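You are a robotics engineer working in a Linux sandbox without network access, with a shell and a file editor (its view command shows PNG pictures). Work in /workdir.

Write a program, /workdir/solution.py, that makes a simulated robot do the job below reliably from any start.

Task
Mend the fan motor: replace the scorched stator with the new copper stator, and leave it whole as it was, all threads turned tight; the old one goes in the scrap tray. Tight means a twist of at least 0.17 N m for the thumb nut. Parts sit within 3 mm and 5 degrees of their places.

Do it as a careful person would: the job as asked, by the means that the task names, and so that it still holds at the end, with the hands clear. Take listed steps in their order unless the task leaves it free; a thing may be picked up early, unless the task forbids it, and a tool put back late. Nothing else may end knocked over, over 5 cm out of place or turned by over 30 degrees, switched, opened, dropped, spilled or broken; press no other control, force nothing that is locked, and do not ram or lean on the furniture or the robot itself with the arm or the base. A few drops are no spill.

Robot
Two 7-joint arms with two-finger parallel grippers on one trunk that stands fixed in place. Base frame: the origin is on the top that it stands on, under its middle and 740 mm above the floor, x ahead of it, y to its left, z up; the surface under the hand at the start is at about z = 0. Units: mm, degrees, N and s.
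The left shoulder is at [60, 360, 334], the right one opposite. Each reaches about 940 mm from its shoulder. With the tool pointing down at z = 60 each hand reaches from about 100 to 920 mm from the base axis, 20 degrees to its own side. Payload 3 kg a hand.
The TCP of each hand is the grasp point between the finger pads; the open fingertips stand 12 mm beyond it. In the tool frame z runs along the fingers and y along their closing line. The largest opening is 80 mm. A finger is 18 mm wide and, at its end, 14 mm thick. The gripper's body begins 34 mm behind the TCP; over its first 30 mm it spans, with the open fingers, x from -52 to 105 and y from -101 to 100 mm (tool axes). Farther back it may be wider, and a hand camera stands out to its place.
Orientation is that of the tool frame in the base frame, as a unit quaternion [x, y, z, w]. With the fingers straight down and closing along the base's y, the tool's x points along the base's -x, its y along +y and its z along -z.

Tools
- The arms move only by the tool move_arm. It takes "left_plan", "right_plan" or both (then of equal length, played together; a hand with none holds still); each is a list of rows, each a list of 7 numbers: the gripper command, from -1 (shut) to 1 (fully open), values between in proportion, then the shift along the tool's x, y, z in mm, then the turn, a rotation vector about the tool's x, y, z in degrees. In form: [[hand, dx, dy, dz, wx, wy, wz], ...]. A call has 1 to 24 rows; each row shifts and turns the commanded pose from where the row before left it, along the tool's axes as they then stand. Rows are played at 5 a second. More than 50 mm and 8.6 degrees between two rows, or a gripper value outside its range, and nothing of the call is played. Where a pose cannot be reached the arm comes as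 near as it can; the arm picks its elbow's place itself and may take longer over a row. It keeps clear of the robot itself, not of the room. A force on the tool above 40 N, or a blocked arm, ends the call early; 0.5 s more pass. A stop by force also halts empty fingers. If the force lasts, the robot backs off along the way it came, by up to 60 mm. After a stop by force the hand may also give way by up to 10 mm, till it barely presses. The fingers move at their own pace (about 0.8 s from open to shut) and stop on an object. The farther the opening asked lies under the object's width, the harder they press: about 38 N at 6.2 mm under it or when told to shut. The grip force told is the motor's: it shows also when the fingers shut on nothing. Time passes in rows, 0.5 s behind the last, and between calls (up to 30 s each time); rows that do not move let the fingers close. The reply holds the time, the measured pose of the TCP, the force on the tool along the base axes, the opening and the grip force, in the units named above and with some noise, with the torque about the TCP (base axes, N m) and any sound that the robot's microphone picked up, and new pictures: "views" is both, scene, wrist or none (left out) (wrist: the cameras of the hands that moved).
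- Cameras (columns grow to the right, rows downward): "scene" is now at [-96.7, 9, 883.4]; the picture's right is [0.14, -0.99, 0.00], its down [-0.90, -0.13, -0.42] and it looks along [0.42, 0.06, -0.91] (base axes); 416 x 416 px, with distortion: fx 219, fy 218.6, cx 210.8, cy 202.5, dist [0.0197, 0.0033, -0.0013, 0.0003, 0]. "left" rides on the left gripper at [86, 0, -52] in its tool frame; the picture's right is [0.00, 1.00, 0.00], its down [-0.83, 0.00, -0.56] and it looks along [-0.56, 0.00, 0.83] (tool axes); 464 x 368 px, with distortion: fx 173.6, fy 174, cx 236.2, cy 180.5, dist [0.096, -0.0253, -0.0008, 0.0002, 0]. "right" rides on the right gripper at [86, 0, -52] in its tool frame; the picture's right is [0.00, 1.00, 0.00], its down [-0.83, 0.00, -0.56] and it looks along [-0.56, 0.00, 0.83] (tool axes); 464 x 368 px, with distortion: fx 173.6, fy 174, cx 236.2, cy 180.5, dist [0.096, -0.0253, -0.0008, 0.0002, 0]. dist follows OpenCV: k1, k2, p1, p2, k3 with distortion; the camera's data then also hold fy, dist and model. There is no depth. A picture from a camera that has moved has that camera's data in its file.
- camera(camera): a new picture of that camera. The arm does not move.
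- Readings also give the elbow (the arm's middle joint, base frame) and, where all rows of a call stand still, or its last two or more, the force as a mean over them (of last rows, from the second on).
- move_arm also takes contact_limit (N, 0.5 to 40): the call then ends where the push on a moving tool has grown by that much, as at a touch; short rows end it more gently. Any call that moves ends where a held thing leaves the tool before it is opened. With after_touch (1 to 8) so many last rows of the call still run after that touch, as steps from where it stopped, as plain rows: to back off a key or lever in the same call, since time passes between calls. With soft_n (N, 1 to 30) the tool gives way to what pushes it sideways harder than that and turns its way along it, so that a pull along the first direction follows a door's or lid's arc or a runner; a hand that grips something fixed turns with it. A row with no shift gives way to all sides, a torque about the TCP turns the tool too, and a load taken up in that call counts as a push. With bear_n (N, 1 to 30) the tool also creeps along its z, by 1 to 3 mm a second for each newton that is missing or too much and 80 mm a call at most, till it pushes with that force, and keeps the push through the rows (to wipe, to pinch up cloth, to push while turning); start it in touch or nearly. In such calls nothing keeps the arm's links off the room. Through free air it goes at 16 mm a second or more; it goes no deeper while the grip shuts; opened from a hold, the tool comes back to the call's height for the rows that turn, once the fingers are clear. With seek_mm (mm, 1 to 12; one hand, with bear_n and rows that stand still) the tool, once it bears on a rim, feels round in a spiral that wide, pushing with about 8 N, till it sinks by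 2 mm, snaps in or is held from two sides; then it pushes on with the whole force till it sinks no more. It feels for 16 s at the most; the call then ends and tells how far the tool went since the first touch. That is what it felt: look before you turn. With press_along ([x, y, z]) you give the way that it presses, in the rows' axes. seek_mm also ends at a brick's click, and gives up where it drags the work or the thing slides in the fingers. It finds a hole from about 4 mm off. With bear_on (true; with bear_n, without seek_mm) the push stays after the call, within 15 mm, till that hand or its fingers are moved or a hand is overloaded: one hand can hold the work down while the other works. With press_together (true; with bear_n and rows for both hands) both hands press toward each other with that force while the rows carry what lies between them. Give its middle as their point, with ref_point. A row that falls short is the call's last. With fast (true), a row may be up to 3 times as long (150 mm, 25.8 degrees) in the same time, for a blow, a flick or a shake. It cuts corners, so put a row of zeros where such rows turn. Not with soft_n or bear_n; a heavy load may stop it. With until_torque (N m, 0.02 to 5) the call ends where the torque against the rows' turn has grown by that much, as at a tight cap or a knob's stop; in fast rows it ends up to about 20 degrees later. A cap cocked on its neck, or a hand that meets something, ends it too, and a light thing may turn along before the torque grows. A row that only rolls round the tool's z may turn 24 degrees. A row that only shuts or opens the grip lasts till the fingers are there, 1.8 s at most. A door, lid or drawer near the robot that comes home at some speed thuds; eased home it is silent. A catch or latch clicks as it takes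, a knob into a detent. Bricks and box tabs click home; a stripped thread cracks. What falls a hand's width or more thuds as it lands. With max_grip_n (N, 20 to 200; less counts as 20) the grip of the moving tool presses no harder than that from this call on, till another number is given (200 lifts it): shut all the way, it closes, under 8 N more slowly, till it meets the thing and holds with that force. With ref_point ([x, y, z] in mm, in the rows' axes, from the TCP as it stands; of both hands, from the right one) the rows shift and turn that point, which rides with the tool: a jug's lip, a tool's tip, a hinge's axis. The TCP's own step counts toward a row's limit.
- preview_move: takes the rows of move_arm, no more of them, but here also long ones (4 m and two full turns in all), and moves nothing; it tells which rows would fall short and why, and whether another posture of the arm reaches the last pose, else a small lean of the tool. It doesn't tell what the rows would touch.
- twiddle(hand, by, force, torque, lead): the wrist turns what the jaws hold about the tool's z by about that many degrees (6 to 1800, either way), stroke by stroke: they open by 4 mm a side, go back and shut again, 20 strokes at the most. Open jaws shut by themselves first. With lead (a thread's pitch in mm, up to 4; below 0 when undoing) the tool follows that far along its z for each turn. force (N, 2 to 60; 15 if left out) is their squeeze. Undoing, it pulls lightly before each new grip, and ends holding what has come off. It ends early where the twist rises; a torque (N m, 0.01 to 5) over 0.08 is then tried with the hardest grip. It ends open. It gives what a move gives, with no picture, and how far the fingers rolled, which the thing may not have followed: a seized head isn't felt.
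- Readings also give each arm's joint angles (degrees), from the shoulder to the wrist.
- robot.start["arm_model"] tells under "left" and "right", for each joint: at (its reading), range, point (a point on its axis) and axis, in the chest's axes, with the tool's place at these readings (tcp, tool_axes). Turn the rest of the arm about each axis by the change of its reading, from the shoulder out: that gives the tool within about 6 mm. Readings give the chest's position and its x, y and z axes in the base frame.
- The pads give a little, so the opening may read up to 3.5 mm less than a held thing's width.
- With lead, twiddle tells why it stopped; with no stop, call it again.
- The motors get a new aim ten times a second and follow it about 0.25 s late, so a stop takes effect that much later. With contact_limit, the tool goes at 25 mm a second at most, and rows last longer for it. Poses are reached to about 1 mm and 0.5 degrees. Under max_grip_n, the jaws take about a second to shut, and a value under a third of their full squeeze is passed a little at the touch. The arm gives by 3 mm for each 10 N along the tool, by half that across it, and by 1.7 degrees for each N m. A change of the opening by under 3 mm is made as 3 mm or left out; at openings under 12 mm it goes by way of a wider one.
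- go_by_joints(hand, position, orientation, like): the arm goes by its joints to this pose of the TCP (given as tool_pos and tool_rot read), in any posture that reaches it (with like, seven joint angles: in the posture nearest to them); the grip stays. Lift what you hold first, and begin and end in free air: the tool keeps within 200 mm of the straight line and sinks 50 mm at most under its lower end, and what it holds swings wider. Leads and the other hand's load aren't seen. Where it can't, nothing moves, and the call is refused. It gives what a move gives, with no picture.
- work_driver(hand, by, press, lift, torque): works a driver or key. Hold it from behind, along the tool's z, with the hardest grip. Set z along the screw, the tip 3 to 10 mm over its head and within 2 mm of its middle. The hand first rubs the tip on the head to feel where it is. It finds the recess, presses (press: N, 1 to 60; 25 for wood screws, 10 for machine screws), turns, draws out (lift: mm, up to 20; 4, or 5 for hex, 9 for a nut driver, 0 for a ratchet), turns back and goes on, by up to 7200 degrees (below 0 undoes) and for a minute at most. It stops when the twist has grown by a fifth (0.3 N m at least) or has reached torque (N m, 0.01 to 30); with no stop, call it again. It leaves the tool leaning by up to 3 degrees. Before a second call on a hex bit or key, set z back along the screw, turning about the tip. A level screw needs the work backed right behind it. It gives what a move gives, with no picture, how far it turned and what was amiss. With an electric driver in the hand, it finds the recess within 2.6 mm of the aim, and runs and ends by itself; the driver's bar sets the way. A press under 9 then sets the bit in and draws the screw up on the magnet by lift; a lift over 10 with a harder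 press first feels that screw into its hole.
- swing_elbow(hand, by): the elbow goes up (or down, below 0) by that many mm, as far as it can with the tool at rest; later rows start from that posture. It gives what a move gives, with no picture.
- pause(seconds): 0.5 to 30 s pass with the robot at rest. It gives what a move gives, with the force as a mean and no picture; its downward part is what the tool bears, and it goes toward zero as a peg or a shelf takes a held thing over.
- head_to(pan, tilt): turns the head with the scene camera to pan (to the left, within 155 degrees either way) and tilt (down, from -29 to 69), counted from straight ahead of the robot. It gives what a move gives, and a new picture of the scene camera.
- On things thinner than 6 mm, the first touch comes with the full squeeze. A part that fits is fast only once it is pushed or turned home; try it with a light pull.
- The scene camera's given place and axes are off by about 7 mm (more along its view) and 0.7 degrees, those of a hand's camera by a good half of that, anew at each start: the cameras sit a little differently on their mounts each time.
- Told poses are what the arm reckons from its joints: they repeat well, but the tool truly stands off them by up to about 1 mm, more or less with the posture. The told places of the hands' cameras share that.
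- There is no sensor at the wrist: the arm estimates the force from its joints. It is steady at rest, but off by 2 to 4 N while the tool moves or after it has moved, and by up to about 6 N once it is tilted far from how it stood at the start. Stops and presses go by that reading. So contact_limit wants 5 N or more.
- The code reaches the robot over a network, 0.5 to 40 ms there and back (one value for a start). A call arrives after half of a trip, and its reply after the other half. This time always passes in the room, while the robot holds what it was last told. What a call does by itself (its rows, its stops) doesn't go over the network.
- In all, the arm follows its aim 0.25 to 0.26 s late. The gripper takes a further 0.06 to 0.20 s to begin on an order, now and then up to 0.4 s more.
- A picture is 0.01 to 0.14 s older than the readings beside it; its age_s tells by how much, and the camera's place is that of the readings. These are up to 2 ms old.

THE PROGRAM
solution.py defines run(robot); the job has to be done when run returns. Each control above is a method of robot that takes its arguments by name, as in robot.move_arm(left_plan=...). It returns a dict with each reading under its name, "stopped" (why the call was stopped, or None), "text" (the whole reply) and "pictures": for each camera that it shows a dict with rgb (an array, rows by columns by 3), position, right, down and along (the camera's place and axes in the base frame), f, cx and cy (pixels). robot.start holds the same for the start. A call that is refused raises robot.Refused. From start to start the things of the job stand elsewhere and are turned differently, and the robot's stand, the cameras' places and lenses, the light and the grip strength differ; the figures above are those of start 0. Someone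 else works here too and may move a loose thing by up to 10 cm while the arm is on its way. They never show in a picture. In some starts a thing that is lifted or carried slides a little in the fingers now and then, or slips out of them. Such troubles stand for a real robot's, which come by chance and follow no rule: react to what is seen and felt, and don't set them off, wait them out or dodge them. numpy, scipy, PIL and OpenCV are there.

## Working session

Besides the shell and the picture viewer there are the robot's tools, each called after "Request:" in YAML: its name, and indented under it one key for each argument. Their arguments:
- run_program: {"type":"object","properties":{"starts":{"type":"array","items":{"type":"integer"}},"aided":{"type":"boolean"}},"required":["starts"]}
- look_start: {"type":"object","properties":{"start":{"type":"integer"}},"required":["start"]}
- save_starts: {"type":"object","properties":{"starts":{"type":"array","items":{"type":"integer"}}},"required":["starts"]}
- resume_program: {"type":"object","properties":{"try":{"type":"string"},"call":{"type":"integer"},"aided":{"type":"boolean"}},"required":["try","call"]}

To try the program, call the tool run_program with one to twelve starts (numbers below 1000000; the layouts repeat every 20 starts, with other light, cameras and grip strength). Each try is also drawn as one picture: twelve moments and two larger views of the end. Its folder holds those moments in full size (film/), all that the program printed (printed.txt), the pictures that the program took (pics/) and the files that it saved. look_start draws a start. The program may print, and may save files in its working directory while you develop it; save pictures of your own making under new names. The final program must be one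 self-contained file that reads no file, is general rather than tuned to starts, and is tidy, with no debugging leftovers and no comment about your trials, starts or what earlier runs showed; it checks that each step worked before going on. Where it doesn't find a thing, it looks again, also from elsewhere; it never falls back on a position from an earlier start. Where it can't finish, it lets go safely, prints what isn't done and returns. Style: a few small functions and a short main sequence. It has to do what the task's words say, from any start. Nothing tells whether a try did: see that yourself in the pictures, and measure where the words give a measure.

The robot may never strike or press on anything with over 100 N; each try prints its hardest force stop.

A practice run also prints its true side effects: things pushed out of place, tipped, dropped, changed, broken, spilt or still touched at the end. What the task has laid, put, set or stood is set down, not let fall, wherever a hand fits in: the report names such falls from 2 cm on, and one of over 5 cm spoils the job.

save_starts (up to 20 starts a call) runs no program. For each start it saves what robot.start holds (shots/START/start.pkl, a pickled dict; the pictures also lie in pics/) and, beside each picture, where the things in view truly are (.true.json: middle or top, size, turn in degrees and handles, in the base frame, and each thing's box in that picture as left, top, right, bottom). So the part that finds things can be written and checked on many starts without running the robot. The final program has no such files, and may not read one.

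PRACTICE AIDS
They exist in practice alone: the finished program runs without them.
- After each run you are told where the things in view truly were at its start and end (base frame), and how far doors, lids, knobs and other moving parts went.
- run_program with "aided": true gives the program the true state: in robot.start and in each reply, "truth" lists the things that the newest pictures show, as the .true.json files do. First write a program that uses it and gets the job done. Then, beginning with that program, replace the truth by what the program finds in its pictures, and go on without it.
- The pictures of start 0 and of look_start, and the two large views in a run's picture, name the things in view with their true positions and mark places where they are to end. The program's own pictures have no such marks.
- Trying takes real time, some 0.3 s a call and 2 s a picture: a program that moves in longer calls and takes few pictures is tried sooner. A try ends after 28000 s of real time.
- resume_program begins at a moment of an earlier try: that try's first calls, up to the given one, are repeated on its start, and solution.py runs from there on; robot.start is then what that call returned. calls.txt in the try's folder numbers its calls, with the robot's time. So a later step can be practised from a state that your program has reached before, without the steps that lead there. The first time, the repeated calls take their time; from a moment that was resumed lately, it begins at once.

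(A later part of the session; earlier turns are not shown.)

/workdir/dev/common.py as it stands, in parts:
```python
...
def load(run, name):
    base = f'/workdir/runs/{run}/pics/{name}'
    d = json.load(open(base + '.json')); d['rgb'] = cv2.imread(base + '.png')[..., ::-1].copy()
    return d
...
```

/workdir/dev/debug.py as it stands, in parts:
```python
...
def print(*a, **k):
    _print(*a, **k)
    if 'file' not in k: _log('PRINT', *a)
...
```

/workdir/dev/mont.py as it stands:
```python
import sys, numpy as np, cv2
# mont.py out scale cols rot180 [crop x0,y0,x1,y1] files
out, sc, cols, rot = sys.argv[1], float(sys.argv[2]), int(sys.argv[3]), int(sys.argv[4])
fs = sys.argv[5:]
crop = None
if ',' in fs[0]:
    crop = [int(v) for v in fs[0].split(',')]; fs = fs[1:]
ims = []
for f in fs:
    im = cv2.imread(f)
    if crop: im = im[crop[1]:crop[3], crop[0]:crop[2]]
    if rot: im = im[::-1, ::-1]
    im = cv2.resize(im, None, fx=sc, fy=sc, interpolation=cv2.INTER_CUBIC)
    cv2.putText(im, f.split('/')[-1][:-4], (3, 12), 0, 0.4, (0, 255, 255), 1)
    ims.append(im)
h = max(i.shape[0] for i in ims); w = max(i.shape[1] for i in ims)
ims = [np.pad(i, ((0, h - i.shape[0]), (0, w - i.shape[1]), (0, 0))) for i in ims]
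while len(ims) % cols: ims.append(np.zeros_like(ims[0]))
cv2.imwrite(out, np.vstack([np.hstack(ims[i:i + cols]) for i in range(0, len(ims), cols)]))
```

View /workdir/pics/m.png

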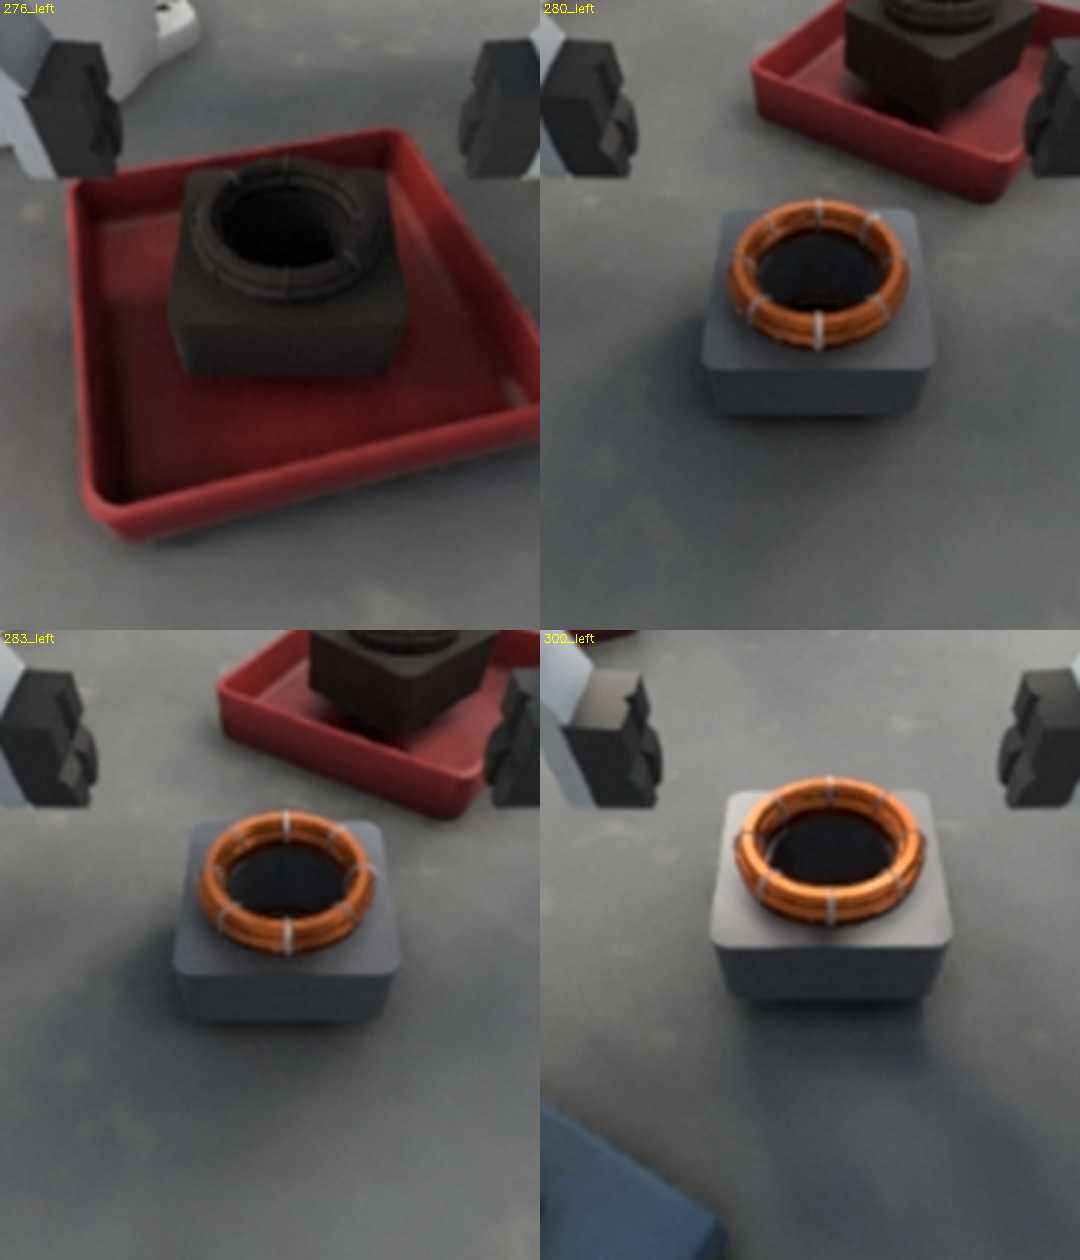

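```bash
cd /workdir && grep -v '   \. ' runs/021_start5/log.txt | cut -c1-200 | tail -32; grep -n "40 N" -B4 -A1 runs/021_start5/log.txt | cut -c1-230;  grep -n "40 N" -B2 runs/021_start2/log.txt | cut -c1-230
```

```text
 198.5 #127 spot motor True [0.68] [149.7  48.1   0.8 -79.7] err [-0.4 -0.9  0.8] yaw 0.3 tilt 0
 203.3 #131 spot motor True [0.66] [149.   48.    0.8 -79.7] err [-1.  -1.   0.8] yaw 0.3 tilt 0
 207.3 #134 spot motor True [0.65] [150.   48.    0.8 -79.7] err [-0.  -1.   0.8] yaw 0.3 tilt 0
 290.7 #181 inhand thumb nut fit 0.75 seen [  2.   -0.7 -16.2   0.   -0.2  -0.3] kept [  0.   0. -14.   0.   0.   0.] err [-0.6 -1.1  1.4] yaw 0.0 tilt 0
 291.7 #182 STEP stow ['thumb nut'] cpu 10
 296.5 #185 inhand thumb nut fit 0.88 seen [  1.8   0.3 -16.   -0.   -0.2  -0.2] kept [  0.   0. -14.   0.   0.   0.] err [-0.1 -0.5  1.4] yaw 0.0 tilt 0
 301.0 #188 lower True [-0.4  0.3  1.5  0.2  0.2 -0.1]
 304.0 #191 spot thumb nut True [0.92] [271.4 156.   -0.5 159.4] err [-0.6  0.  -0.5] yaw 0.0 tilt 0
 304.0 #191 STEP stow ['bracket'] cpu 11
 310.1 #195 spot motor True [0.69] [149.9  47.6   0.2 -80. ] err [-0.1 -0.4  0.2] yaw 0.0 tilt 0
 314.1 #198 spot motor True [0.63] [149.7  48.6  -0.1 -80.4] err [-0.3  0.6 -0.1] yaw -0.4 tilt 0
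 317.4 #201 inhand bracket fit 0.56 seen [  -1.     0.7  -34.6 -179.8   -0.8   -0.1] kept [  -0.3    0.   -34.9 -180.     0.     0. ] err [-0.1  0.6 -0.5] yaw -0.3 tilt 0
 323.8 #205 inhand bracket fit 0.76 seen [  -0.7    0.7  -34.2 -179.8   -0.5   -0.1] kept [  -0.3    0.   -34.9 -180.     0.     0. ] err [0.1 0.4 0.1] yaw -0.1 tilt 0
 328.2 #208 lower True [ 0.2  0.   0.3 -0.1  0.   0. ]
 331.1 #211 spot bracket True [0.88] [395.6 143.5   0.1 -89.8] err [-1.4  0.5 -0.6] yaw 0.2 tilt 0
 331.1 #211 STEP fit ['rotor', 'rotor block', 2.0, 0] cpu 11
 337.0 #215 spot motor True [0.67] [148.9  47.2   0.3 -80.3] err [-1.1 -0.8  0.3] yaw -0.3 tilt 0
 340.9 #218 spot motor True [0.73] [148.7  47.5   0.6 -80.2] err [-1.3 -0.5  0.6] yaw -0.2 tilt 0
 343.7 #221 inhand rotor fit 0.61 seen [  1.7   0.7 -85.  119.7   0.7  -1.4] kept [ -0.3   0.  -85.3 119.7   0.    0. ] err [-1.   0.4  0.6] yaw 0.0 tilt 0
 350.3 #225 spot rotor block True [0.36 0.92] [359.3 269.5   0.2   0. ] err [-0.7 -0.5  0.2] yaw 0.0 tilt 0
 353.5 #228 spot rotor block True [0.92] [359.2 269.7   0.1   0.1] err [-0.8 -0.3  0.1] yaw 0.1 tilt 0
 354.3 #229 inhand rotor fit 0.66 seen [ -0.3  -0.  -86.5 119.7  -0.4   1. ] kept [ -0.3   0.  -85.3 119.7   0.    0. ] err [-1.5  0.1  0.7] yaw 0.0 tilt 0
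 360.7 #232 lower True [ 0.4  0.3 -0.5 -0.4  0.3 -0.4]
 363.5 #235 spot rotor block True [0.7] [358.7 269.4  -0.1   0.1] err [-0.3 -0.6 -0.1] yaw 0.1 tilt 0
 363.5 #235 STEP scrap ['scorched stator'] cpu 13
 363.5 #235 PRINT Trying again: the right hand has no room at [147.  57.].
 363.5 #235 PRINT Trying again: the right hand has no room at [147.  57.].
 363.5 #235 PRINT Trying again: the right hand has no room at [147.  57.].
 363.5 #235 PRINT Trying again: the right hand has no room at [147.  57.].
 363.5 #235 PRINT Trying again: the right hand has no room at [147.  57.].
 363.5 #235 PRINT Giving up: the right hand has no room at [147.  57.]. Not done: scrap the scorched stator; fit the new stator; fit the rotor; fit the bracket; tighten a thumb nut; tighten a thumb nu
 369.9 #237 END cpu 13
125- 172.6 #103    . r move 1  [159.1, 3.4, 108.4, 2.9, -0.1, -0.0] o 39.4 F [-1.4, -0.8, 1.7] Tz -0.01 q [-7, 0, 81, 160, -1, 19, 72] 
126- 173.6 #104    . r move 1  [159.1, 3.4, 108.4, 2.9, -0.1, -0.0] o 33.7 F [-1.4, -0.7, 1.8] Tz -0.02 q [-7, 0, 81, 160, -1, 19, 72] 
127- 174.3 #105    . r move 1  [159.1, 3.4, 108.4, 2.9, -0.1, -0.0] o 33.7 F [-1.5, -0.8, 1.8] Tz -0.02 q [-7, 0, 81, 160, -1, 19, 72] 
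128- 175.4 #106    . r move 1 {'max_grip_n': 200} [159.2, 3.6, 108.5, 2.9, 0.5, 0.0] o 22.8 F [-2.1, -4.2, 6.9] Tz -0.04 q [-7, 0, 81, 160, 0, 19, 71] 
129: 176.4 #107    . r move 10  [159.0, 3.8, 108.5, 19.0, 0.6, -0.1] o 22.8 F [1.0, -6.3, 9.7] Tz -0.01 q [-8, 1, 82, 160, -2, 20, 57] ['stopped in row 3 (right hand): the force on the tool passed its limit at 40 N (the readings a
130: 176.4 #107 PRINT Trying again: the right hand was stopped: stopped in row 3 (right hand): the force on the tool passed its limit at 40 N (the readings are from after the stop); the commanded pose is now the measured one.
131- 176.4 #107 range [  2. 237.]
--
141- 185.8 #115    . r move 1  [158.0, 3.3, 108.3, 1.9, -0.2, 0.1] o 39.8 F [-0.2, -0.5, 1.6] Tz -0.03 q [-14, -6, 93, 160, 17, 20, 60] 
142- 186.7 #116    . r move 1  [158.9, 3.1, 108.3, 1.9, -0.2, 0.1] o 33.7 F [-0.6, -0.7, 1.4] Tz -0.02 q [-14, -6, 93, 160, 17, 20, 60] 
143- 187.5 #117    . r move 1  [158.0, 3.1, 108.4, 1.9, -0.2, 0.1] o 33.7 F [-0.6, -0.1, 0.9] Tz -0.04 q [-14, -6, 93, 160, 17, 20, 60] 
144- 188.4 #118    . r move 1 {'max_grip_n': 200} [158.0, 3.2, 108.4, 1.9, -0.2, 0.1] o 21.8 F [-0.5, -0.2, 2.0] Tz -0.05 q [-14, -6, 93, 160, 17, 20, 60] 
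145: 189.6 #119    . r move 10  [158.4, 3.2, 108.5, 19.8, -0.2, -0.2] o 21.4 F [-2.6, -4.2, 3.1] Tz -0.13 q [-15, -1, 90, 160, 2, 19, 53] ['stopped in row 2 (right hand): the force on the tool passed its limit at 40 N (the reading
146: 189.6 #119 PRINT Trying again: the right hand was stopped: stopped in row 2 (right hand): the force on the tool passed its limit at 40 N (the readings are from after the stop); the commanded pose is now the measured one.
147- 189.6 #119 range [  2. 237.]
148: 190.7 #120    . r move 1  [157.8, 1.9, 108.8, 19.8, -0.3, -0.1] o 38.4 F [-0.8, -0.3, 1.0] Tz -0.04 q [-8, -2, 85, 160, 6, 19, 50] ['stopped in row 1 (right hand): the force on the tool passed its limit at 40 N (the readings 
149- 191.9 #121    . r move 3  [158.0, 1.8, 163.0, 19.8, -0.2, -0.3] o 40.5 F [-0.7, 0.1, 0.5] Tz -0.01 q [17, -21, 63, 158, 32, 35, 31] 
580- 784.4 #458    . r move 24 {'contact_limit': 7.0} [339.7, 25.4, 106.7, 25.3, -12.7, -1.3] o 56.0 F [1.4, -1.5, -2.9] Tz -0.06 q [-19, 35, 68, 141, -77, 38, 85] ["stopped in row 14 (right hand): the force on the tool changed by
581- 785.5 #459    . r move 24 {'contact_limit': 7.0} [339.7, 25.4, 106.3, 25.3, -12.9, -0.9] o 56.0 F [1.4, -1.1, -1.9] Tz 0.2 q [-19, 35, 68, 141, -77, 37, 85] ["stopped in row 3 (right hand): the force on the tool changed by as
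582: 789.9 #460    . r move 4 {'bear_n': 10, 'seek_mm': 4} [343.9, 23.8, 96.4, 25.2, -12.9, -0.8] o 56.0 F [2.3, 0.2, 1.5] Tz 0.23 q [-18, 36, 66, 140, -79, 37, 86] ['the right tool went since the first touch: [2.7, -2.5, -6.3]', 
--
594- 801.0 #469    . r move 24 {'contact_limit': 7.0} [340.4, 26.5, 108.5, 25.2, -12.9, -0.9] o 56.0 F [2.7, 1.0, -1.3] Tz -0.03 q [-19, 34, 68, 141, -76, 37, 85] ["stopped in row 13 (right hand): the force on the tool changed by 
595- 802.1 #470    . r move 24 {'contact_limit': 7.0} [340.4, 26.2, 107.4, 25.0, -12.9, -0.6] o 56.0 F [0.9, 0.7, -1.6] Tz -0.07 q [-19, 34, 68, 141, -76, 36, 85] ["stopped in row 3 (right hand): the force on the tool changed by a
596: 812.3 #471    . r move 4 {'bear_n': 10, 'seek_mm': 4} [354.7, 23.7, 72.4, 27.4, -9.4, -0.3] o 56.0 F [2.6, -1.3, -3.8] Tz 0.1 q [-15, 40, 60, 137, -78, 36, 80] ['the right tool went since the first touch: [13.0, -2.9, -30.1]'
597: 813.4 #472    . r move 17 {'contact_limit': 7.0} [353.5, 24.7, 72.4, 27.5, -9.5, -0.1] o 56.0 F [1.0, 2.0, -2.4] Tz 0.06 q [-14, 40, 60, 137, -78, 36, 80] ['stopped in row 3 (right hand): the force on the tool passed its limi
```

```bash
cd /workdir && grep -n "#1[78][0-9] " runs/021_start0/log.txt | cut -c1-330 | sed -n 8,24p
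```

```text
208: 298.6 #174 spot motor True [0.64] [255.5 142.5   0.   49.7] err [ 0.5 -0.5  0. ] yaw 0.7 tilt 0
209: 299.4 #175    . r move 1  [255.6, 142.6, 138.7, 50.1, 0.0, -0.1] o 29.8 F [-0.7, -1.2, 0.1] Tz 0.08 q [28, 20, 39, 128, -22, 37, 34] 
210: 301.8 #176    . r move 9 {'contact_limit': 7.0} [255.5, 143.3, 103.7, 49.9, 0.1, 0.0] o 29.8 F [-1.5, -0.9, 0.9] Tz -0.03 q [30, 26, 37, 128, -28, 34, 38] 
211: 302.5 #177    . r move 1 {'views': 'wrist'} [255.5, 143.1, 103.8, 49.9, 0.0, -0.1] o 29.8 F [-1.6, -0.9, 0.9] Tz -0.03 q [30, 26, 37, 128, -28, 34, 38] 
212: 302.5 #177 spot motor True [0.68] [255.7 143.1   0.7  49.8] err [0.7 0.  0.7] yaw 0.8 tilt 0
213: 303.4 #178    . r move 1  [255.4, 143.1, 104.1, 49.9, 0.1, 0.0] o 29.8 F [-1.6, -0.9, 0.9] Tz -0.02 q [30, 26, 37, 128, -28, 34, 38] 
214: 304.5 #179    . r move 1 {'max_grip_n': 200} [256.0, 143.1, 104.6, 49.9, 0.0, -0.1] o 7.7 F [-1.5, -1.8, 1.4] Tz -0.01 q [30, 25, 37, 128, -28, 34, 38] 
215: 305.2 #180    . r move 1 {'views': 'wrist'} [256.0, 143.2, 104.6, 49.9, 0.2, -0.2] o 7.7 F [-1.5, -1.9, 1.4] Tz -0.02 q [30, 25, 37, 128, -28, 34, 38] 
216: 305.2 #180 inhand rotor fit 0.41 seen [ -0.2   0.4 -83.4  -0.1  -2.1   0.1] kept [ -0.1   0.  -85.9  -0.1   0.    0. ] err [0.9 0.9 0.7] yaw 0.0 tilt 0
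217: 306.9 #181    . r move 8  [256.5, 142.5, 146.2, 49.9, 0.0, -0.1] o 0.0 F [-0.3, -0.3, -3.0] Tz -0.18 q [26, 20, 41, 128, -21, 38, 34] ['stopped in row 6 (right hand): the held thing left the tool; the commanded pose is now the measured one']
218: 306.9 #181 PRINT Trying again: the rotor slipped out of the fingers.
219: 308.0 #182    . r move 1  [256.4, 142.6, 146.5, 49.9, 0.0, -0.1] o 30.0 F [-0.5, -0.4, -3.0] Tz -0.19 q [26, 20, 41, 128, -21, 38, 34] 
220: 308.8 #183    . r move 1  [256.4, 142.6, 146.5, 49.9, 0.0, -0.1] o 30.0 F [-0.5, -0.4, -3.0] Tz -0.19 q [26, 20, 41, 128, -21, 38, 34] 
221: 309.9 #184    . r move 3  [255.8, 142.9, 141.6, 49.9, 0.0, -0.1] o 30.0 F [-0.6, 0.8, -0.4] Tz -0.14 q [27, 20, 41, 128, -22, 37, 34] 
222: 310.6 #185    . r move 1 {'views': 'wrist'} [255.7, 142.8, 141.1, 50.1, 0.2, -0.1] o 30.0 F [-0.4, 0.2, -0.1] Tz -0.17 q [27, 21, 41, 128, -22, 37, 34] 
223: 310.6 #185 spot rotor True [0.14 0.34] [260.4 149.1   0.2  13.9] err [  5.4   6.2 -17.8] yaw 0.0 tilt 0
224: 311.5 #186    . r move 1  [255.7, 142.8, 141.2, 49.9, 0.0, -0.1] o 30.0 F [-0.3, 0.2, 0.0] Tz -0.17 q [27, 21, 41, 128, -22, 37, 34] 
```

```bash
cd /workdir && python3 - <<'E'
import pickle
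d=pickle.load(open('shots/5/start.pkl','rb'))
for j in d['arm_model']['right']['joints'] if isinstance(d['arm_model']['right'],dict) and 'joints' in d['arm_model']['right'] else [d['arm_model']['right']]: print(j)
E
sed -n 1,160p runs/021_start5/log.txt | grep '   \. ' | sed -e 's/{[^}]*}//' | cut -c1-150 | awk 'NR<36 || NR>76'
```

```text
{'at': [15.02, 3.89, 5.07, 115.71, -0.4, 60.43, 20.27], 'range': [[-164.0, 164.0], [-99.0, 99.0], [-164.0, 164.0], [6.0, 174.0], [-164.0, 164.0], [-33.0, 179.0], [-209.0, 119.0]], 'point': [[60.0, -360.0, 0.0], [60.0, -360.0, 0.0], [80.7, -354.4, 315.3], [158.0, -326.2, 309.7], [509.7, -196.9, 191.9], [509.7, -196.9, 191.9], [592.2, -166.4, 84.8]], 'axis': [[0.0, 0.0, 1.0], [-0.2592, 0.9658, 0.0], [0.0656, 0.0176, 0.9977], [-0.3433, 0.9392, 0.006], [0.8158, 0.3013, -0.4937], [-0.3465, 0.9381, 0.0], [-0.0003, -0.0002, -1.0]], 'slides': [False, False, False, False, False, False, False], 'tcp': [592.2, -166.4, -15.2], 'tool_axes': [[-1.0, -0.0001, 0.0003], [-0.0001, 1.0, -0.0002], [-0.0003, -0.0002, -1.0]]}
   0.9 #1    . r move 2  [591.6, -166.3, 380.4, 0.0, 0.0, 0.0] o 79.9 F [1.2, -0.2, -0.8] Tz -0.01 q [14, 1, 5, 109, 0, 69, 20] 
   3.7 #2    . r move 11  [359.5, -519.6, 539.6, 16.9, -0.1, 0.1] o 79.9 F [0.2, 0.8, 1.3] Tz -0.11 q [2, -40, -19, 122, -12, 96, -30] 
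   4.6 #3    . l move 2  [623.6, 284.5, 380.0, -0.1, -0.0, -0.1] o 79.9 F [-0.2, -0.9, -1.3] Tz -0.01 q [4, 1, 3, 109, 0, 69, 7] 
   6.9 #4    . l move 9  [359.4, 519.7, 540.5, -16.8, -0.2, -0.1] o 79.9 F [-0.8, -0.6, -1.3] Tz -0.04 q [-5, -39, -14, 122, -9, 95, -34] 
  10.4 #6    . r move 1  [360.3, -520.2, 539.5, 16.8, -0.0, 0.2] o 79.9 F [0.1, -0.5, 1.2] Tz -0.11 q [2, -40, -19, 122, -12, 96, -30] 
  15.7 #7    . r move 24  [152.5, 59.5, 405.5, 2.7, 0.0, -0.2] o 79.9 F [0.0, -0.2, 2.5] Tz 0.04 q [16, -38, 49, 130, 28, 79, 49] 
  17.6 #8    . r move 7  [153.0, 58.3, 172.6, 2.7, 0.0, -0.3] o 79.9 F [-0.5, -1.4, 0.5] Tz 0.08 q [0, -20, 82, 148, 32, 39, 51] 
  18.4 #9    . r move 1  [153.1, 58.5, 172.8, 2.7, -0.1, -0.2] o 79.9 F [-0.8, -1.2, 0.4] Tz 0.08 q [0, -20, 81, 148, 32, 39, 51] 
  20.8 #10    . r move 2  [152.2, 58.2, 193.1, 2.7, -0.1, -0.2] o 79.9 F [0.7, 0.6, -1.3] Tz -0.12 q [4, -23, 75, 148, 33, 43, 50] 
  23.1 #11    . r move 9  [197.0, 36.5, 193.7, 62.5, -0.0, 0.3] o 79.9 F [-2.1, -0.6, 1.6] Tz -0.06 q [14, -15, 58, 150, 21, 39, -7] 
  23.8 #12    . r move 1  [197.0, 36.5, 193.7, 62.4, 0.0, 0.2] o 79.9 F [-2.1, -0.5, 1.6] Tz -0.06 q [14, -15, 58, 150, 21, 39, -6] 
  24.8 #13    . r move 1  [197.0, 36.4, 193.7, 62.4, 0.0, 0.2] o 79.9 F [-2.1, -0.8, 1.6] Tz -0.05 q [14, -15, 58, 150, 21, 39, -6] 
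  27.1 #14    . r move 9  [120.4, 109.8, 168.0, 122.5, 0.1, -0.2] o 79.9 F [0.4, -0.3, 2.9] Tz 0.07 q [21, 6, 60, 142, -10, 35, -32] 
  27.9 #15    . r move 1  [120.8, 109.7, 168.2, 122.4, 0.0, -0.2] o 79.9 F [0.4, -0.1, 2.7] Tz 0.07 q [21, 6, 60, 142, -10, 34, -32] 
  29.0 #16    . r move 2  [120.7, 109.5, 193.5, 122.4, 0.0, -0.2] o 79.9 F [-0.5, -1.6, 0.7] Tz -0.06 q [19, 0, 63, 141, 0, 38, -39] 
  31.4 #17    . r move 9  [154.6, 8.9, 194.2, -177.5, 0.1, -0.3] o 79.9 F [0.4, 0.4, 0.8] Tz 0.02 q [32, -20, 46, 157, 23, 39, -124] 
  32.1 #18    . r move 1  [154.7, 8.9, 194.2, -177.6, 0.1, -0.2] o 79.9 F [0.3, 0.3, 1.0] Tz 0.02 q [32, -20, 46, 157, 23, 39, -124] 
  34.0 #19    . r move 1  [154.7, 8.9, 194.2, -177.6, 0.1, -0.2] o 79.9 F [0.4, 0.3, 0.8] Tz 0.02 q [32, -20, 46, 157, 23, 39, -124] 
  36.5 #20    . r move 9  [152.2, 59.1, 173.5, -117.3, -0.1, -0.2] o 79.9 F [0.3, -2.2, 1.8] Tz 0.03 q [37, -5, 40, 150, 6, 33, -169] 
  37.2 #21    . r move 1  [152.2, 59.3, 173.6, -117.4, -0.1, -0.1] o 79.9 F [0.1, -2.2, 1.2] Tz 0.03 q [37, -5, 40, 150, 6, 33, -169] 
  40.1 #22    . r move 1  [152.2, 59.3, 173.6, -117.4, -0.1, -0.1] o 40.1 F [0.0, -2.1, 1.4] Tz 0.02 q [37, -5, 40, 150, 6, 33, -169] 
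  40.9 #23    . r move 1  [152.2, 59.3, 173.6, -117.4, -0.1, -0.1] o 40.1 F [0.0, -2.2, 1.3] Tz 0.02 q [37, -5, 40, 150, 6, 33, -169] 
  46.2 #24    . r move 24  [143.0, 88.9, 173.5, 54.6, 0.2, -0.0] o 40.1 F [-0.5, -1.0, 1.8] Tz -0.04 q [31, 0, 48, 145, 0, 34, 25] 
  48.1 #25    . r move 7  [140.3, 97.0, 163.1, 7.8, -0.2, -0.2] o 40.1 F [0.4, -0.5, 1.8] Tz 0.01 q [32, 3, 47, 144, -5, 33, 76] 
  48.9 #26    . r move 1  [140.3, 97.1, 163.1, 7.9, -0.2, -0.1] o 40.1 F [0.2, -0.5, 1.8] Tz 0.0 q [32, 3, 47, 144, -5, 33, 76] 
  49.8 #27    . r move 1  [140.3, 96.8, 143.1, 7.9, 0.2, -0.2] o 40.1 F [-0.5, 0.8, 1.5] Tz 0.01 q [28, 8, 50, 144, -12, 31, 81] 
  52.2 #28    . r move 9  [140.3, 97.0, 108.0, 7.9, 0.2, -0.2] o 40.1 F [0.0, 1.0, 0.3] Tz -0.02 q [33, 15, 43, 143, -23, 27, 88] 
  52.9 #29    . r move 1  [140.4, 97.0, 108.1, 7.9, 0.2, -0.1] o 40.1 F [0.0, 1.1, 0.3] Tz -0.02 q [33, 15, 43, 143, -23, 27, 88] 
  53.9 #30    . r move 1  [140.6, 97.2, 108.2, 7.6, -0.1, 0.2] o 40.1 F [0.2, 0.9, 0.5] Tz -0.07 q [33, 15, 43, 143, -23, 26, 89] 
  54.8 #31    . r move 1  [140.5, 97.2, 108.1, 7.6, -0.1, 0.2] o 34.0 F [0.0, 0.6, 0.5] Tz -0.08 q [33, 15, 43, 143, -23, 26, 89] 
  55.5 #32    . r move 1  [140.5, 97.2, 108.2, 7.6, -0.1, 0.2] o 34.0 F [-0.2, 0.6, 0.7] Tz -0.07 q [33, 15, 43, 143, -23, 26, 89] 
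  56.6 #33    . r move 1  [140.5, 97.4, 108.3, 7.6, -0.1, 0.2] o 23.1 F [-0.6, 2.7, 0.3] Tz -0.11 q [33, 15, 43, 143, -23, 26, 89] 
  59.2 #34    . r move 10  [140.4, 98.0, 108.8, -117.1, 0.2, -0.0] o 23.1 F [-4.5, 3.6, 0.0] Tz -0.04 q [0, 44, 74, 138, -64, 48, -119] 
  60.5 #35    . r move 1  [140.4, 98.0, 108.8, -117.1, 0.3, 0.0] o 34.0 F [0.4, -0.6, -0.3] Tz -0.05 q [0, 44, 74, 138, -64, 48, -119] 
  63.0 #36    . r move 10  [140.7, 97.0, 109.4, 7.0, 0.1, 0.1] o 34.0 F [0.8, -0.3, 0.8] Tz -0.15 q [34, 14, 42, 143, -22, 26, 88] 
 137.9 #78    . r move 1  [140.9, 96.8, 131.0, -117.6, -0.1, 0.1] o 21.8 F [-0.2, -0.7, -1.1] Tz -0.08 q [-2, 42, 78, 139, -60, 50, -121] 
 143.2 #79    . r move 24  [292.1, 91.6, 130.9, 60.3, -0.1, -0.3] o 21.4 F [-0.6, -0.5, 0.3] Tz -0.04 q [10, 20, 50, 134, -29, 35, 23] 
 144.3 #80    . r move 3  [291.8, 92.1, 29.5, 60.4, -0.2, -0.3] o 21.4 F [-0.4, 0.1, 0.9] Tz 0.04 q [23, 34, 33, 130, -46, 26, 34] 
 145.0 #81    . r move 1  [291.8, 91.9, 29.1, 60.4, -0.1, -0.3] o 21.4 F [-0.8, 0.3, 1.0] Tz 0.01 q [23, 34, 33, 130, -46, 26, 34] 
 145.8 #82    . r move 1  [293.7, 93.2, 32.2, 60.2, 2.1, 0.0] o 21.4 F [-0.9, 0.7, 0.7] Tz -0.03 q [22, 35, 35, 129, -42, 30, 32] 
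 148.2 #83    . r move 10  [293.8, 93.1, 17.7, 60.2, 2.1, 0.0] o 21.4 F [0.2, -0.6, 2.7] Tz 0.02 q [24, 37, 33, 128, -44, 28, 33] ["stopped in row 9 (
 149.3 #84    . r move 3  [293.8, 93.1, 17.7, 60.2, 2.1, 0.0] o 21.4 F [-0.2, -0.9, 2.7] Tz 0.01 q [24, 37, 33, 128, -44, 28, 33] ["stopped in row 3 (
 150.2 #85    . r move 1  [293.8, 93.1, 17.6, 60.2, 2.1, 0.0] o 35.4 F [0.0, -0.4, 2.1] Tz 0.01 q [24, 37, 33, 128, -44, 28, 33] 
 151.6 #86    . r move 4  [293.8, 92.7, 62.7, 60.2, 2.1, 0.0] o 35.4 F [1.0, -1.1, 0.5] Tz -0.19 q [19, 31, 39, 131, -38, 32, 29] 
 152.3 #87    . r move 1  [293.8, 92.8, 62.4, 60.2, 2.1, 0.0] o 35.4 F [1.1, -0.9, 0.7] Tz -0.19 q [19, 31, 39, 131, -38, 32, 29] 
 153.3 #88    . r move 1  [293.8, 92.8, 62.4, 60.2, 2.1, 0.0] o 39.4 F [0.9, -0.9, 0.5] Tz -0.18 q [19, 31, 39, 131, -38, 32, 29] 
 155.0 #89    . r move 6  [293.1, 93.2, 162.5, 60.2, 2.1, 0.0] o 39.4 F [-1.3, -1.1, 0.2] Tz -0.03 q [8, 16, 53, 133, -20, 40, 17] 
 157.4 #90    . r move 9  [158.2, 4.2, 163.0, 1.8, -0.2, -0.3] o 39.4 F [-0.7, -1.1, 1.1] Tz -0.05 q [18, -19, 62, 158, 30, 35, 51] 
 158.1 #91    . r move 1  [158.5, 4.4, 163.1, 1.9, -0.2, -0.3] o 39.4 F [-0.9, -1.3, 1.1] Tz -0.05 q [18, -19, 62, 158, 30, 35, 51] 
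 159.1 #92    . r move 1  [157.7, 4.6, 143.0, 2.7, -0.2, 0.1] o 39.4 F [-0.3, -0.3, 1.3] Tz -0.01 q [14, -14, 66, 159, 27, 29, 53] 
 161.2 #93    . r move 9  [157.9, 6.1, 118.6, 3.0, -0.1, 0.7] o 39.4 F [-0.5, -1.3, 2.8] Tz -0.02 q [3, -6, 75, 160, 16, 21, 60] ["stopped in row 8 (r
 162.1 #94    . r move 3  [157.8, 6.5, 118.6, 3.0, -0.1, 0.6] o 39.4 F [-1.6, -1.5, 3.0] Tz -0.03 q [3, -6, 75, 160, 16, 21, 60] ["stopped in row 2 (r
 162.8 #95    . r move 1  [157.8, 5.6, 118.7, 2.9, -0.1, 0.6] o 39.4 F [-1.0, -1.7, 1.7] Tz -0.07 q [3, -6, 75, 160, 16, 21, 60] 
 165.0 #96    . r move 7  [157.8, 5.3, 149.0, 2.9, -0.2, 0.6] o 39.4 F [-0.7, 0.0, -0.5] Tz -0.12 q [16, -15, 64, 159, 29, 30, 51] 
 165.7 #97    . r move 1  [157.9, 5.5, 164.0, 2.9, -0.1, 0.6] o 39.4 F [1.1, -0.5, 1.2] Tz -0.09 q [19, -19, 61, 158, 31, 34, 49] 
 166.8 #98    . r move 3  [159.0, 3.7, 164.0, 2.9, -0.1, -0.5] o 39.4 F [2.0, -1.1, 1.7] Tz -0.02 q [18, -19, 61, 158, 30, 35, 50] 
 167.6 #99    . r move 1  [159.0, 3.7, 164.0, 2.9, -0.1, -0.5] o 39.4 F [1.9, -1.2, 1.7] Tz -0.02 q [18, -19, 61, 158, 30, 35, 50] 
 168.5 #100    . r move 1  [157.2, 3.0, 143.3, 2.4, -0.1, -0.1] o 39.4 F [-0.8, -0.4, 1.5] Tz 0.06 q [14, -14, 65, 159, 27, 29, 53] 
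 170.9 #101    . r move 9  [157.6, 3.3, 108.4, 2.4, -0.1, -0.0] o 39.4 F [-1.6, -0.3, 1.6] Tz 0.07 q [-6, 0, 81, 160, 0, 19, 73] 
 171.7 #102    . r move 1  [157.8, 3.3, 108.4, 2.4, -0.1, -0.0] o 39.4 F [-1.5, -0.4, 1.7] Tz 0.07 q [-6, 0, 81, 160, 0, 19, 72] 
 172.6 #103    . r move 1  [159.1, 3.4, 108.4, 2.9, -0.1, -0.0] o 39.4 F [-1.4, -0.8, 1.7] Tz -0.01 q [-7, 0, 81, 160, -1, 19, 72] 
 173.6 #104    . r move 1  [159.1, 3.4, 108.4, 2.9, -0.1, -0.0] o 33.7 F [-1.4, -0.7, 1.8] Tz -0.02 q [-7, 0, 81, 160, -1, 19, 72] 
 174.3 #105    . r move 1  [159.1, 3.4, 108.4, 2.9, -0.1, -0.0] o 33.7 F [-1.5, -0.8, 1.8] Tz -0.02 q [-7, 0, 81, 160, -1, 19, 72] 
 175.4 #106    . r move 1  [159.2, 3.6, 108.5, 2.9, 0.5, 0.0] o 22.8 F [-2.1, -4.2, 6.9] Tz -0.04 q [-7, 0, 81, 160, 0, 19, 71] 
 176.4 #107    . r move 10  [159.0, 3.8, 108.5, 19.0, 0.6, -0.1] o 22.8 F [1.0, -6.3, 9.7] Tz -0.01 q [-8, 1, 82, 160, -2, 20, 57] ['stopped in row 3 
 177.8 #108    . r move 1  [158.9, 3.7, 108.4, 19.0, 0.6, -0.1] o 39.8 F [0.6, -1.1, 1.7] Tz 0.02 q [-8, 1, 82, 160, -2, 20, 57] 
 179.0 #109    . r move 3  [158.3, 4.2, 163.5, 18.8, 0.1, 0.0] o 39.8 F [-0.8, -1.8, -0.4] Tz -0.13 q [18, -19, 61, 158, 31, 35, 34] 
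 180.1 #110    . r move 3  [158.7, 4.2, 163.1, 2.2, 0.1, -0.1] o 39.8 F [0.0, 0.3, 0.9] Tz -0.11 q [15, -20, 64, 158, 33, 36, 48] 
 180.8 #111    . r move 1  [158.7, 4.2, 163.1, 2.3, 0.2, -0.1] o 39.8 F [-0.2, 0.4, 0.6] Tz -0.11 q [15, -20, 64, 158, 33, 35, 48] 
 181.8 #112    . r move 1  [157.6, 3.3, 143.2, 1.9, -0.1, 0.2] o 39.8 F [0.4, 0.7, 1.1] Tz -0.05 q [11, -16, 69, 159, 31, 30, 51] 
 184.1 #113    . r move 9  [157.7, 3.4, 108.3, 1.9, -0.2, -0.0] o 39.8 F [-0.3, -0.4, 1.6] Tz -0.04 q [-14, -6, 93, 160, 17, 20, 60] 
 184.8 #114    . r move 1  [158.0, 3.3, 108.3, 1.9, -0.2, 0.1] o 39.8 F [-0.2, -0.4, 1.5] Tz -0.04 q [-14, -6, 93, 160, 17, 20, 60] 
 185.8 #115    . r move 1  [158.0, 3.3, 108.3, 1.9, -0.2, 0.1] o 39.8 F [-0.2, -0.5, 1.6] Tz -0.03 q [-14, -6, 93, 160, 17, 20, 60] 
 186.7 #116    . r move 1  [158.9, 3.1, 108.3, 1.9, -0.2, 0.1] o 33.7 F [-0.6, -0.7, 1.4] Tz -0.02 q [-14, -6, 93, 160, 17, 20, 60] 
 187.5 #117    . r move 1  [158.0, 3.1, 108.4, 1.9, -0.2, 0.1] o 33.7 F [-0.6, -0.1, 0.9] Tz -0.04 q [-14, -6, 93, 160, 17, 20, 60] 
 188.4 #118    . r move 1  [158.0, 3.2, 108.4, 1.9, -0.2, 0.1] o 21.8 F [-0.5, -0.2, 2.0] Tz -0.05 q [-14, -6, 93, 160, 17, 20, 60] 
 189.6 #119    . r move 10  [158.4, 3.2, 108.5, 19.8, -0.2, -0.2] o 21.4 F [-2.6, -4.2, 3.1] Tz -0.13 q [-15, -1, 90, 160, 2, 19, 53] ['stopped in row
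 190.7 #120    . r move 1  [157.8, 1.9, 108.8, 19.8, -0.3, -0.1] o 38.4 F [-0.8, -0.3, 1.0] Tz -0.04 q [-8, -2, 85, 160, 6, 19, 50] ['stopped in row 1
 191.9 #121    . r move 3  [158.0, 1.8, 163.0, 19.8, -0.2, -0.3] o 40.5 F [-0.7, 0.1, 0.5] Tz -0.01 q [17, -21, 63, 158, 32, 35, 31] 
 193.0 #122    . r move 3  [158.1, 3.2, 163.6, 2.4, 0.2, -0.3] o 40.5 F [-0.4, 0.8, 0.5] Tz -0.16 q [14, -22, 66, 158, 35, 37, 47] 
 193.7 #123    . r move 1  [158.2, 3.1, 163.6, 2.4, 0.2, -0.2] o 40.5 F [-0.6, 0.6, 0.6] Tz -0.17 q [14, -22, 66, 158, 35, 37, 47] 
 194.7 #124    . r move 1  [157.0, 1.6, 142.6, 1.9, 0.2, -0.3] o 40.5 F [-0.7, -0.7, 1.0] Tz 0.0 q [10, -17, 71, 159, 33, 31, 49] 
 196.8 #125    . r move 9  [158.0, 3.9, 118.3, 2.2, 0.4, 1.2] o 40.5 F [-2.2, -1.8, 3.4] Tz -0.02 q [-1, -9, 81, 160, 26, 22, 53] ["stopped in row 8 (
 197.7 #126    . r move 3  [157.8, 4.5, 118.3, 2.1, 0.3, 1.0] o 40.5 F [-0.5, -1.3, 4.5] Tz -0.15 q [-1, -9, 82, 160, 26, 22, 53] ["stopped in row 2 (
 198.5 #127    . r move 1  [158.0, 3.8, 118.5, 2.1, 0.3, 0.6] o 40.5 F [-0.6, -0.8, 4.0] Tz -0.15 q [-1, -9, 82, 159, 26, 23, 54] 
 200.6 #128    . r move 7  [158.0, 4.3, 149.0, 2.1, 0.3, 0.6] o 40.5 F [-1.8, -0.9, -1.3] Tz -0.11 q [12, -18, 69, 158, 34, 32, 48] 
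 201.4 #129    . r move 1  [157.8, 4.0, 163.9, 2.1, 0.3, 0.6] o 40.5 F [0.6, -1.1, 0.7] Tz -0.05 q [15, -22, 65, 158, 36, 36, 47] 
 202.6 #130    . r move 3  [158.6, 0.6, 164.1, 1.7, -0.2, -0.3] o 40.5 F [0.1, -0.3, 1.2] Tz 0.0 q [15, -22, 65, 158, 35, 37, 48] 
```

```bash
cd /workdir; cat dev/common.py; ls runs/021_start5/pics/*.png | head -20 | tr '\n' ' '; python3 dev/mont.py pics/m.png 1.3 2 0 $(ls runs/021_start5/pics/*_right.png | sed -n '2,6p') runs/021_start5/film/$(ls runs/021_start5/film | tail -1); ls runs/021_start5/film
```

```text
import json, sys, pickle, glob, time
for f in ('a_shapes', 'b_vision'): exec(compile(open(f'/workdir/src/{f}.py').read(), f, 'exec'))
def load(run, name):
    base = f'/workdir/runs/{run}/pics/{name}'
    d = json.load(open(base + '.json')); d['rgb'] = cv2.imread(base + '.png')[..., ::-1].copy()
    return d
def shot(s): return pickle.load(open(f'/workdir/shots/{s}/start.pkl', 'rb'))
def shot_truth(s): return {t['name']: t for t in json.load(open(f'/workdir/shots/{s}/pics/000_scene.true.json'))['things'] if 'centre' in t}
def overlay(view, uvs, scale=4, margin=12, box=None, gain=1.4, text=''):
    uv = np.vstack(uvs)
    x0, y0, x1, y1 = box or (*np.maximum(uv.min(0) - margin, 0).astype(int), *(uv.max(0) + margin).astype(int))
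    im = np.clip(view.rgb[y0:y1, x0:x1, ::-1] * gain * (0.6 + 0.4 * view.free[y0:y1, x0:x1, None]), 0, 255).astype(np.uint8)
    im = cv2.resize(im, None, fx=scale, fy=scale, interpolation=cv2.INTER_CUBIC)
    for k, u in enumerate(uvs):
        for p in u: cv2.circle(im, tuple(np.round((p - (x0, y0) + 0.5) * scale - 0.5).astype(int)), 1, [(0, 255, 0), (0, 0, 255), (255, 0, 255)][k % 3], -1)
    cv2.putText(im, text, (3, 12), 0, 0.45, (0, 255, 255), 1)
    return im
def tile(ims, cols, out='/workdir/pics/m.png'):
    h = max(i.shape[0] for i in ims); w = max(i.shape[1] for i in ims)
    ims = [np.pad(i, ((0, h - i.shape[0]), (0, w - i.shape[1]), (0, 0))) for i in ims]
    while len(ims) % cols: ims.append(np.zeros_like(ims[0]))
    cv2.imwrite(out, np.vstack([np.hstack(ims[i:i + cols]) for i in range(0, len(ims), cols)]))
def whole_motor(pose):
    m = Thing('motor', BASE, None, pose)
    Thing('old', STATOR, m, frame(z=27)); Thing('rotor', ROTOR, m, frame(z=18)); Thing('br', BRACKET, m, frame(z=58.3))
    for x in STUDS: Thing('nut', NUT, m, frame(x, 0, 94.2))
    return m
runs/021_start5/pics/000_left.png runs/021_start5/pics/000_right.png runs/021_start5/pics/000_scene.png runs/021_start5/pics/006_scene.png runs/021_start5/pics/011_right.png runs/021_start5/pics/015_right.png runs/021_start5/pics/019_right.png runs/021_start5/pics/022_right.png runs/021_start5/pics/026_right.png runs/021_start5/pics/033_right.png runs/021_start5/pics/037_right.png runs/021_start5/pics/095_right.png runs/021_start5/pics/101_right.png runs/021_start5/pics/108_right.png runs/021_start5/pics/113_right.png runs/021_start5/pics/117_right.png runs/021_start5/pics/122_right.png runs/021_start5/pics/125_right.png runs/021_start5/pics/135_right.png runs/021_start5/pics/139_right.png 00_0s.png
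01_21s.png
02_40s.png
03_67s.png
04_87s.png
05_116s.png
06_138s.png
07_174s.png
08_207s.png
09_255s.png
10_302s.png
11_370s.png
```

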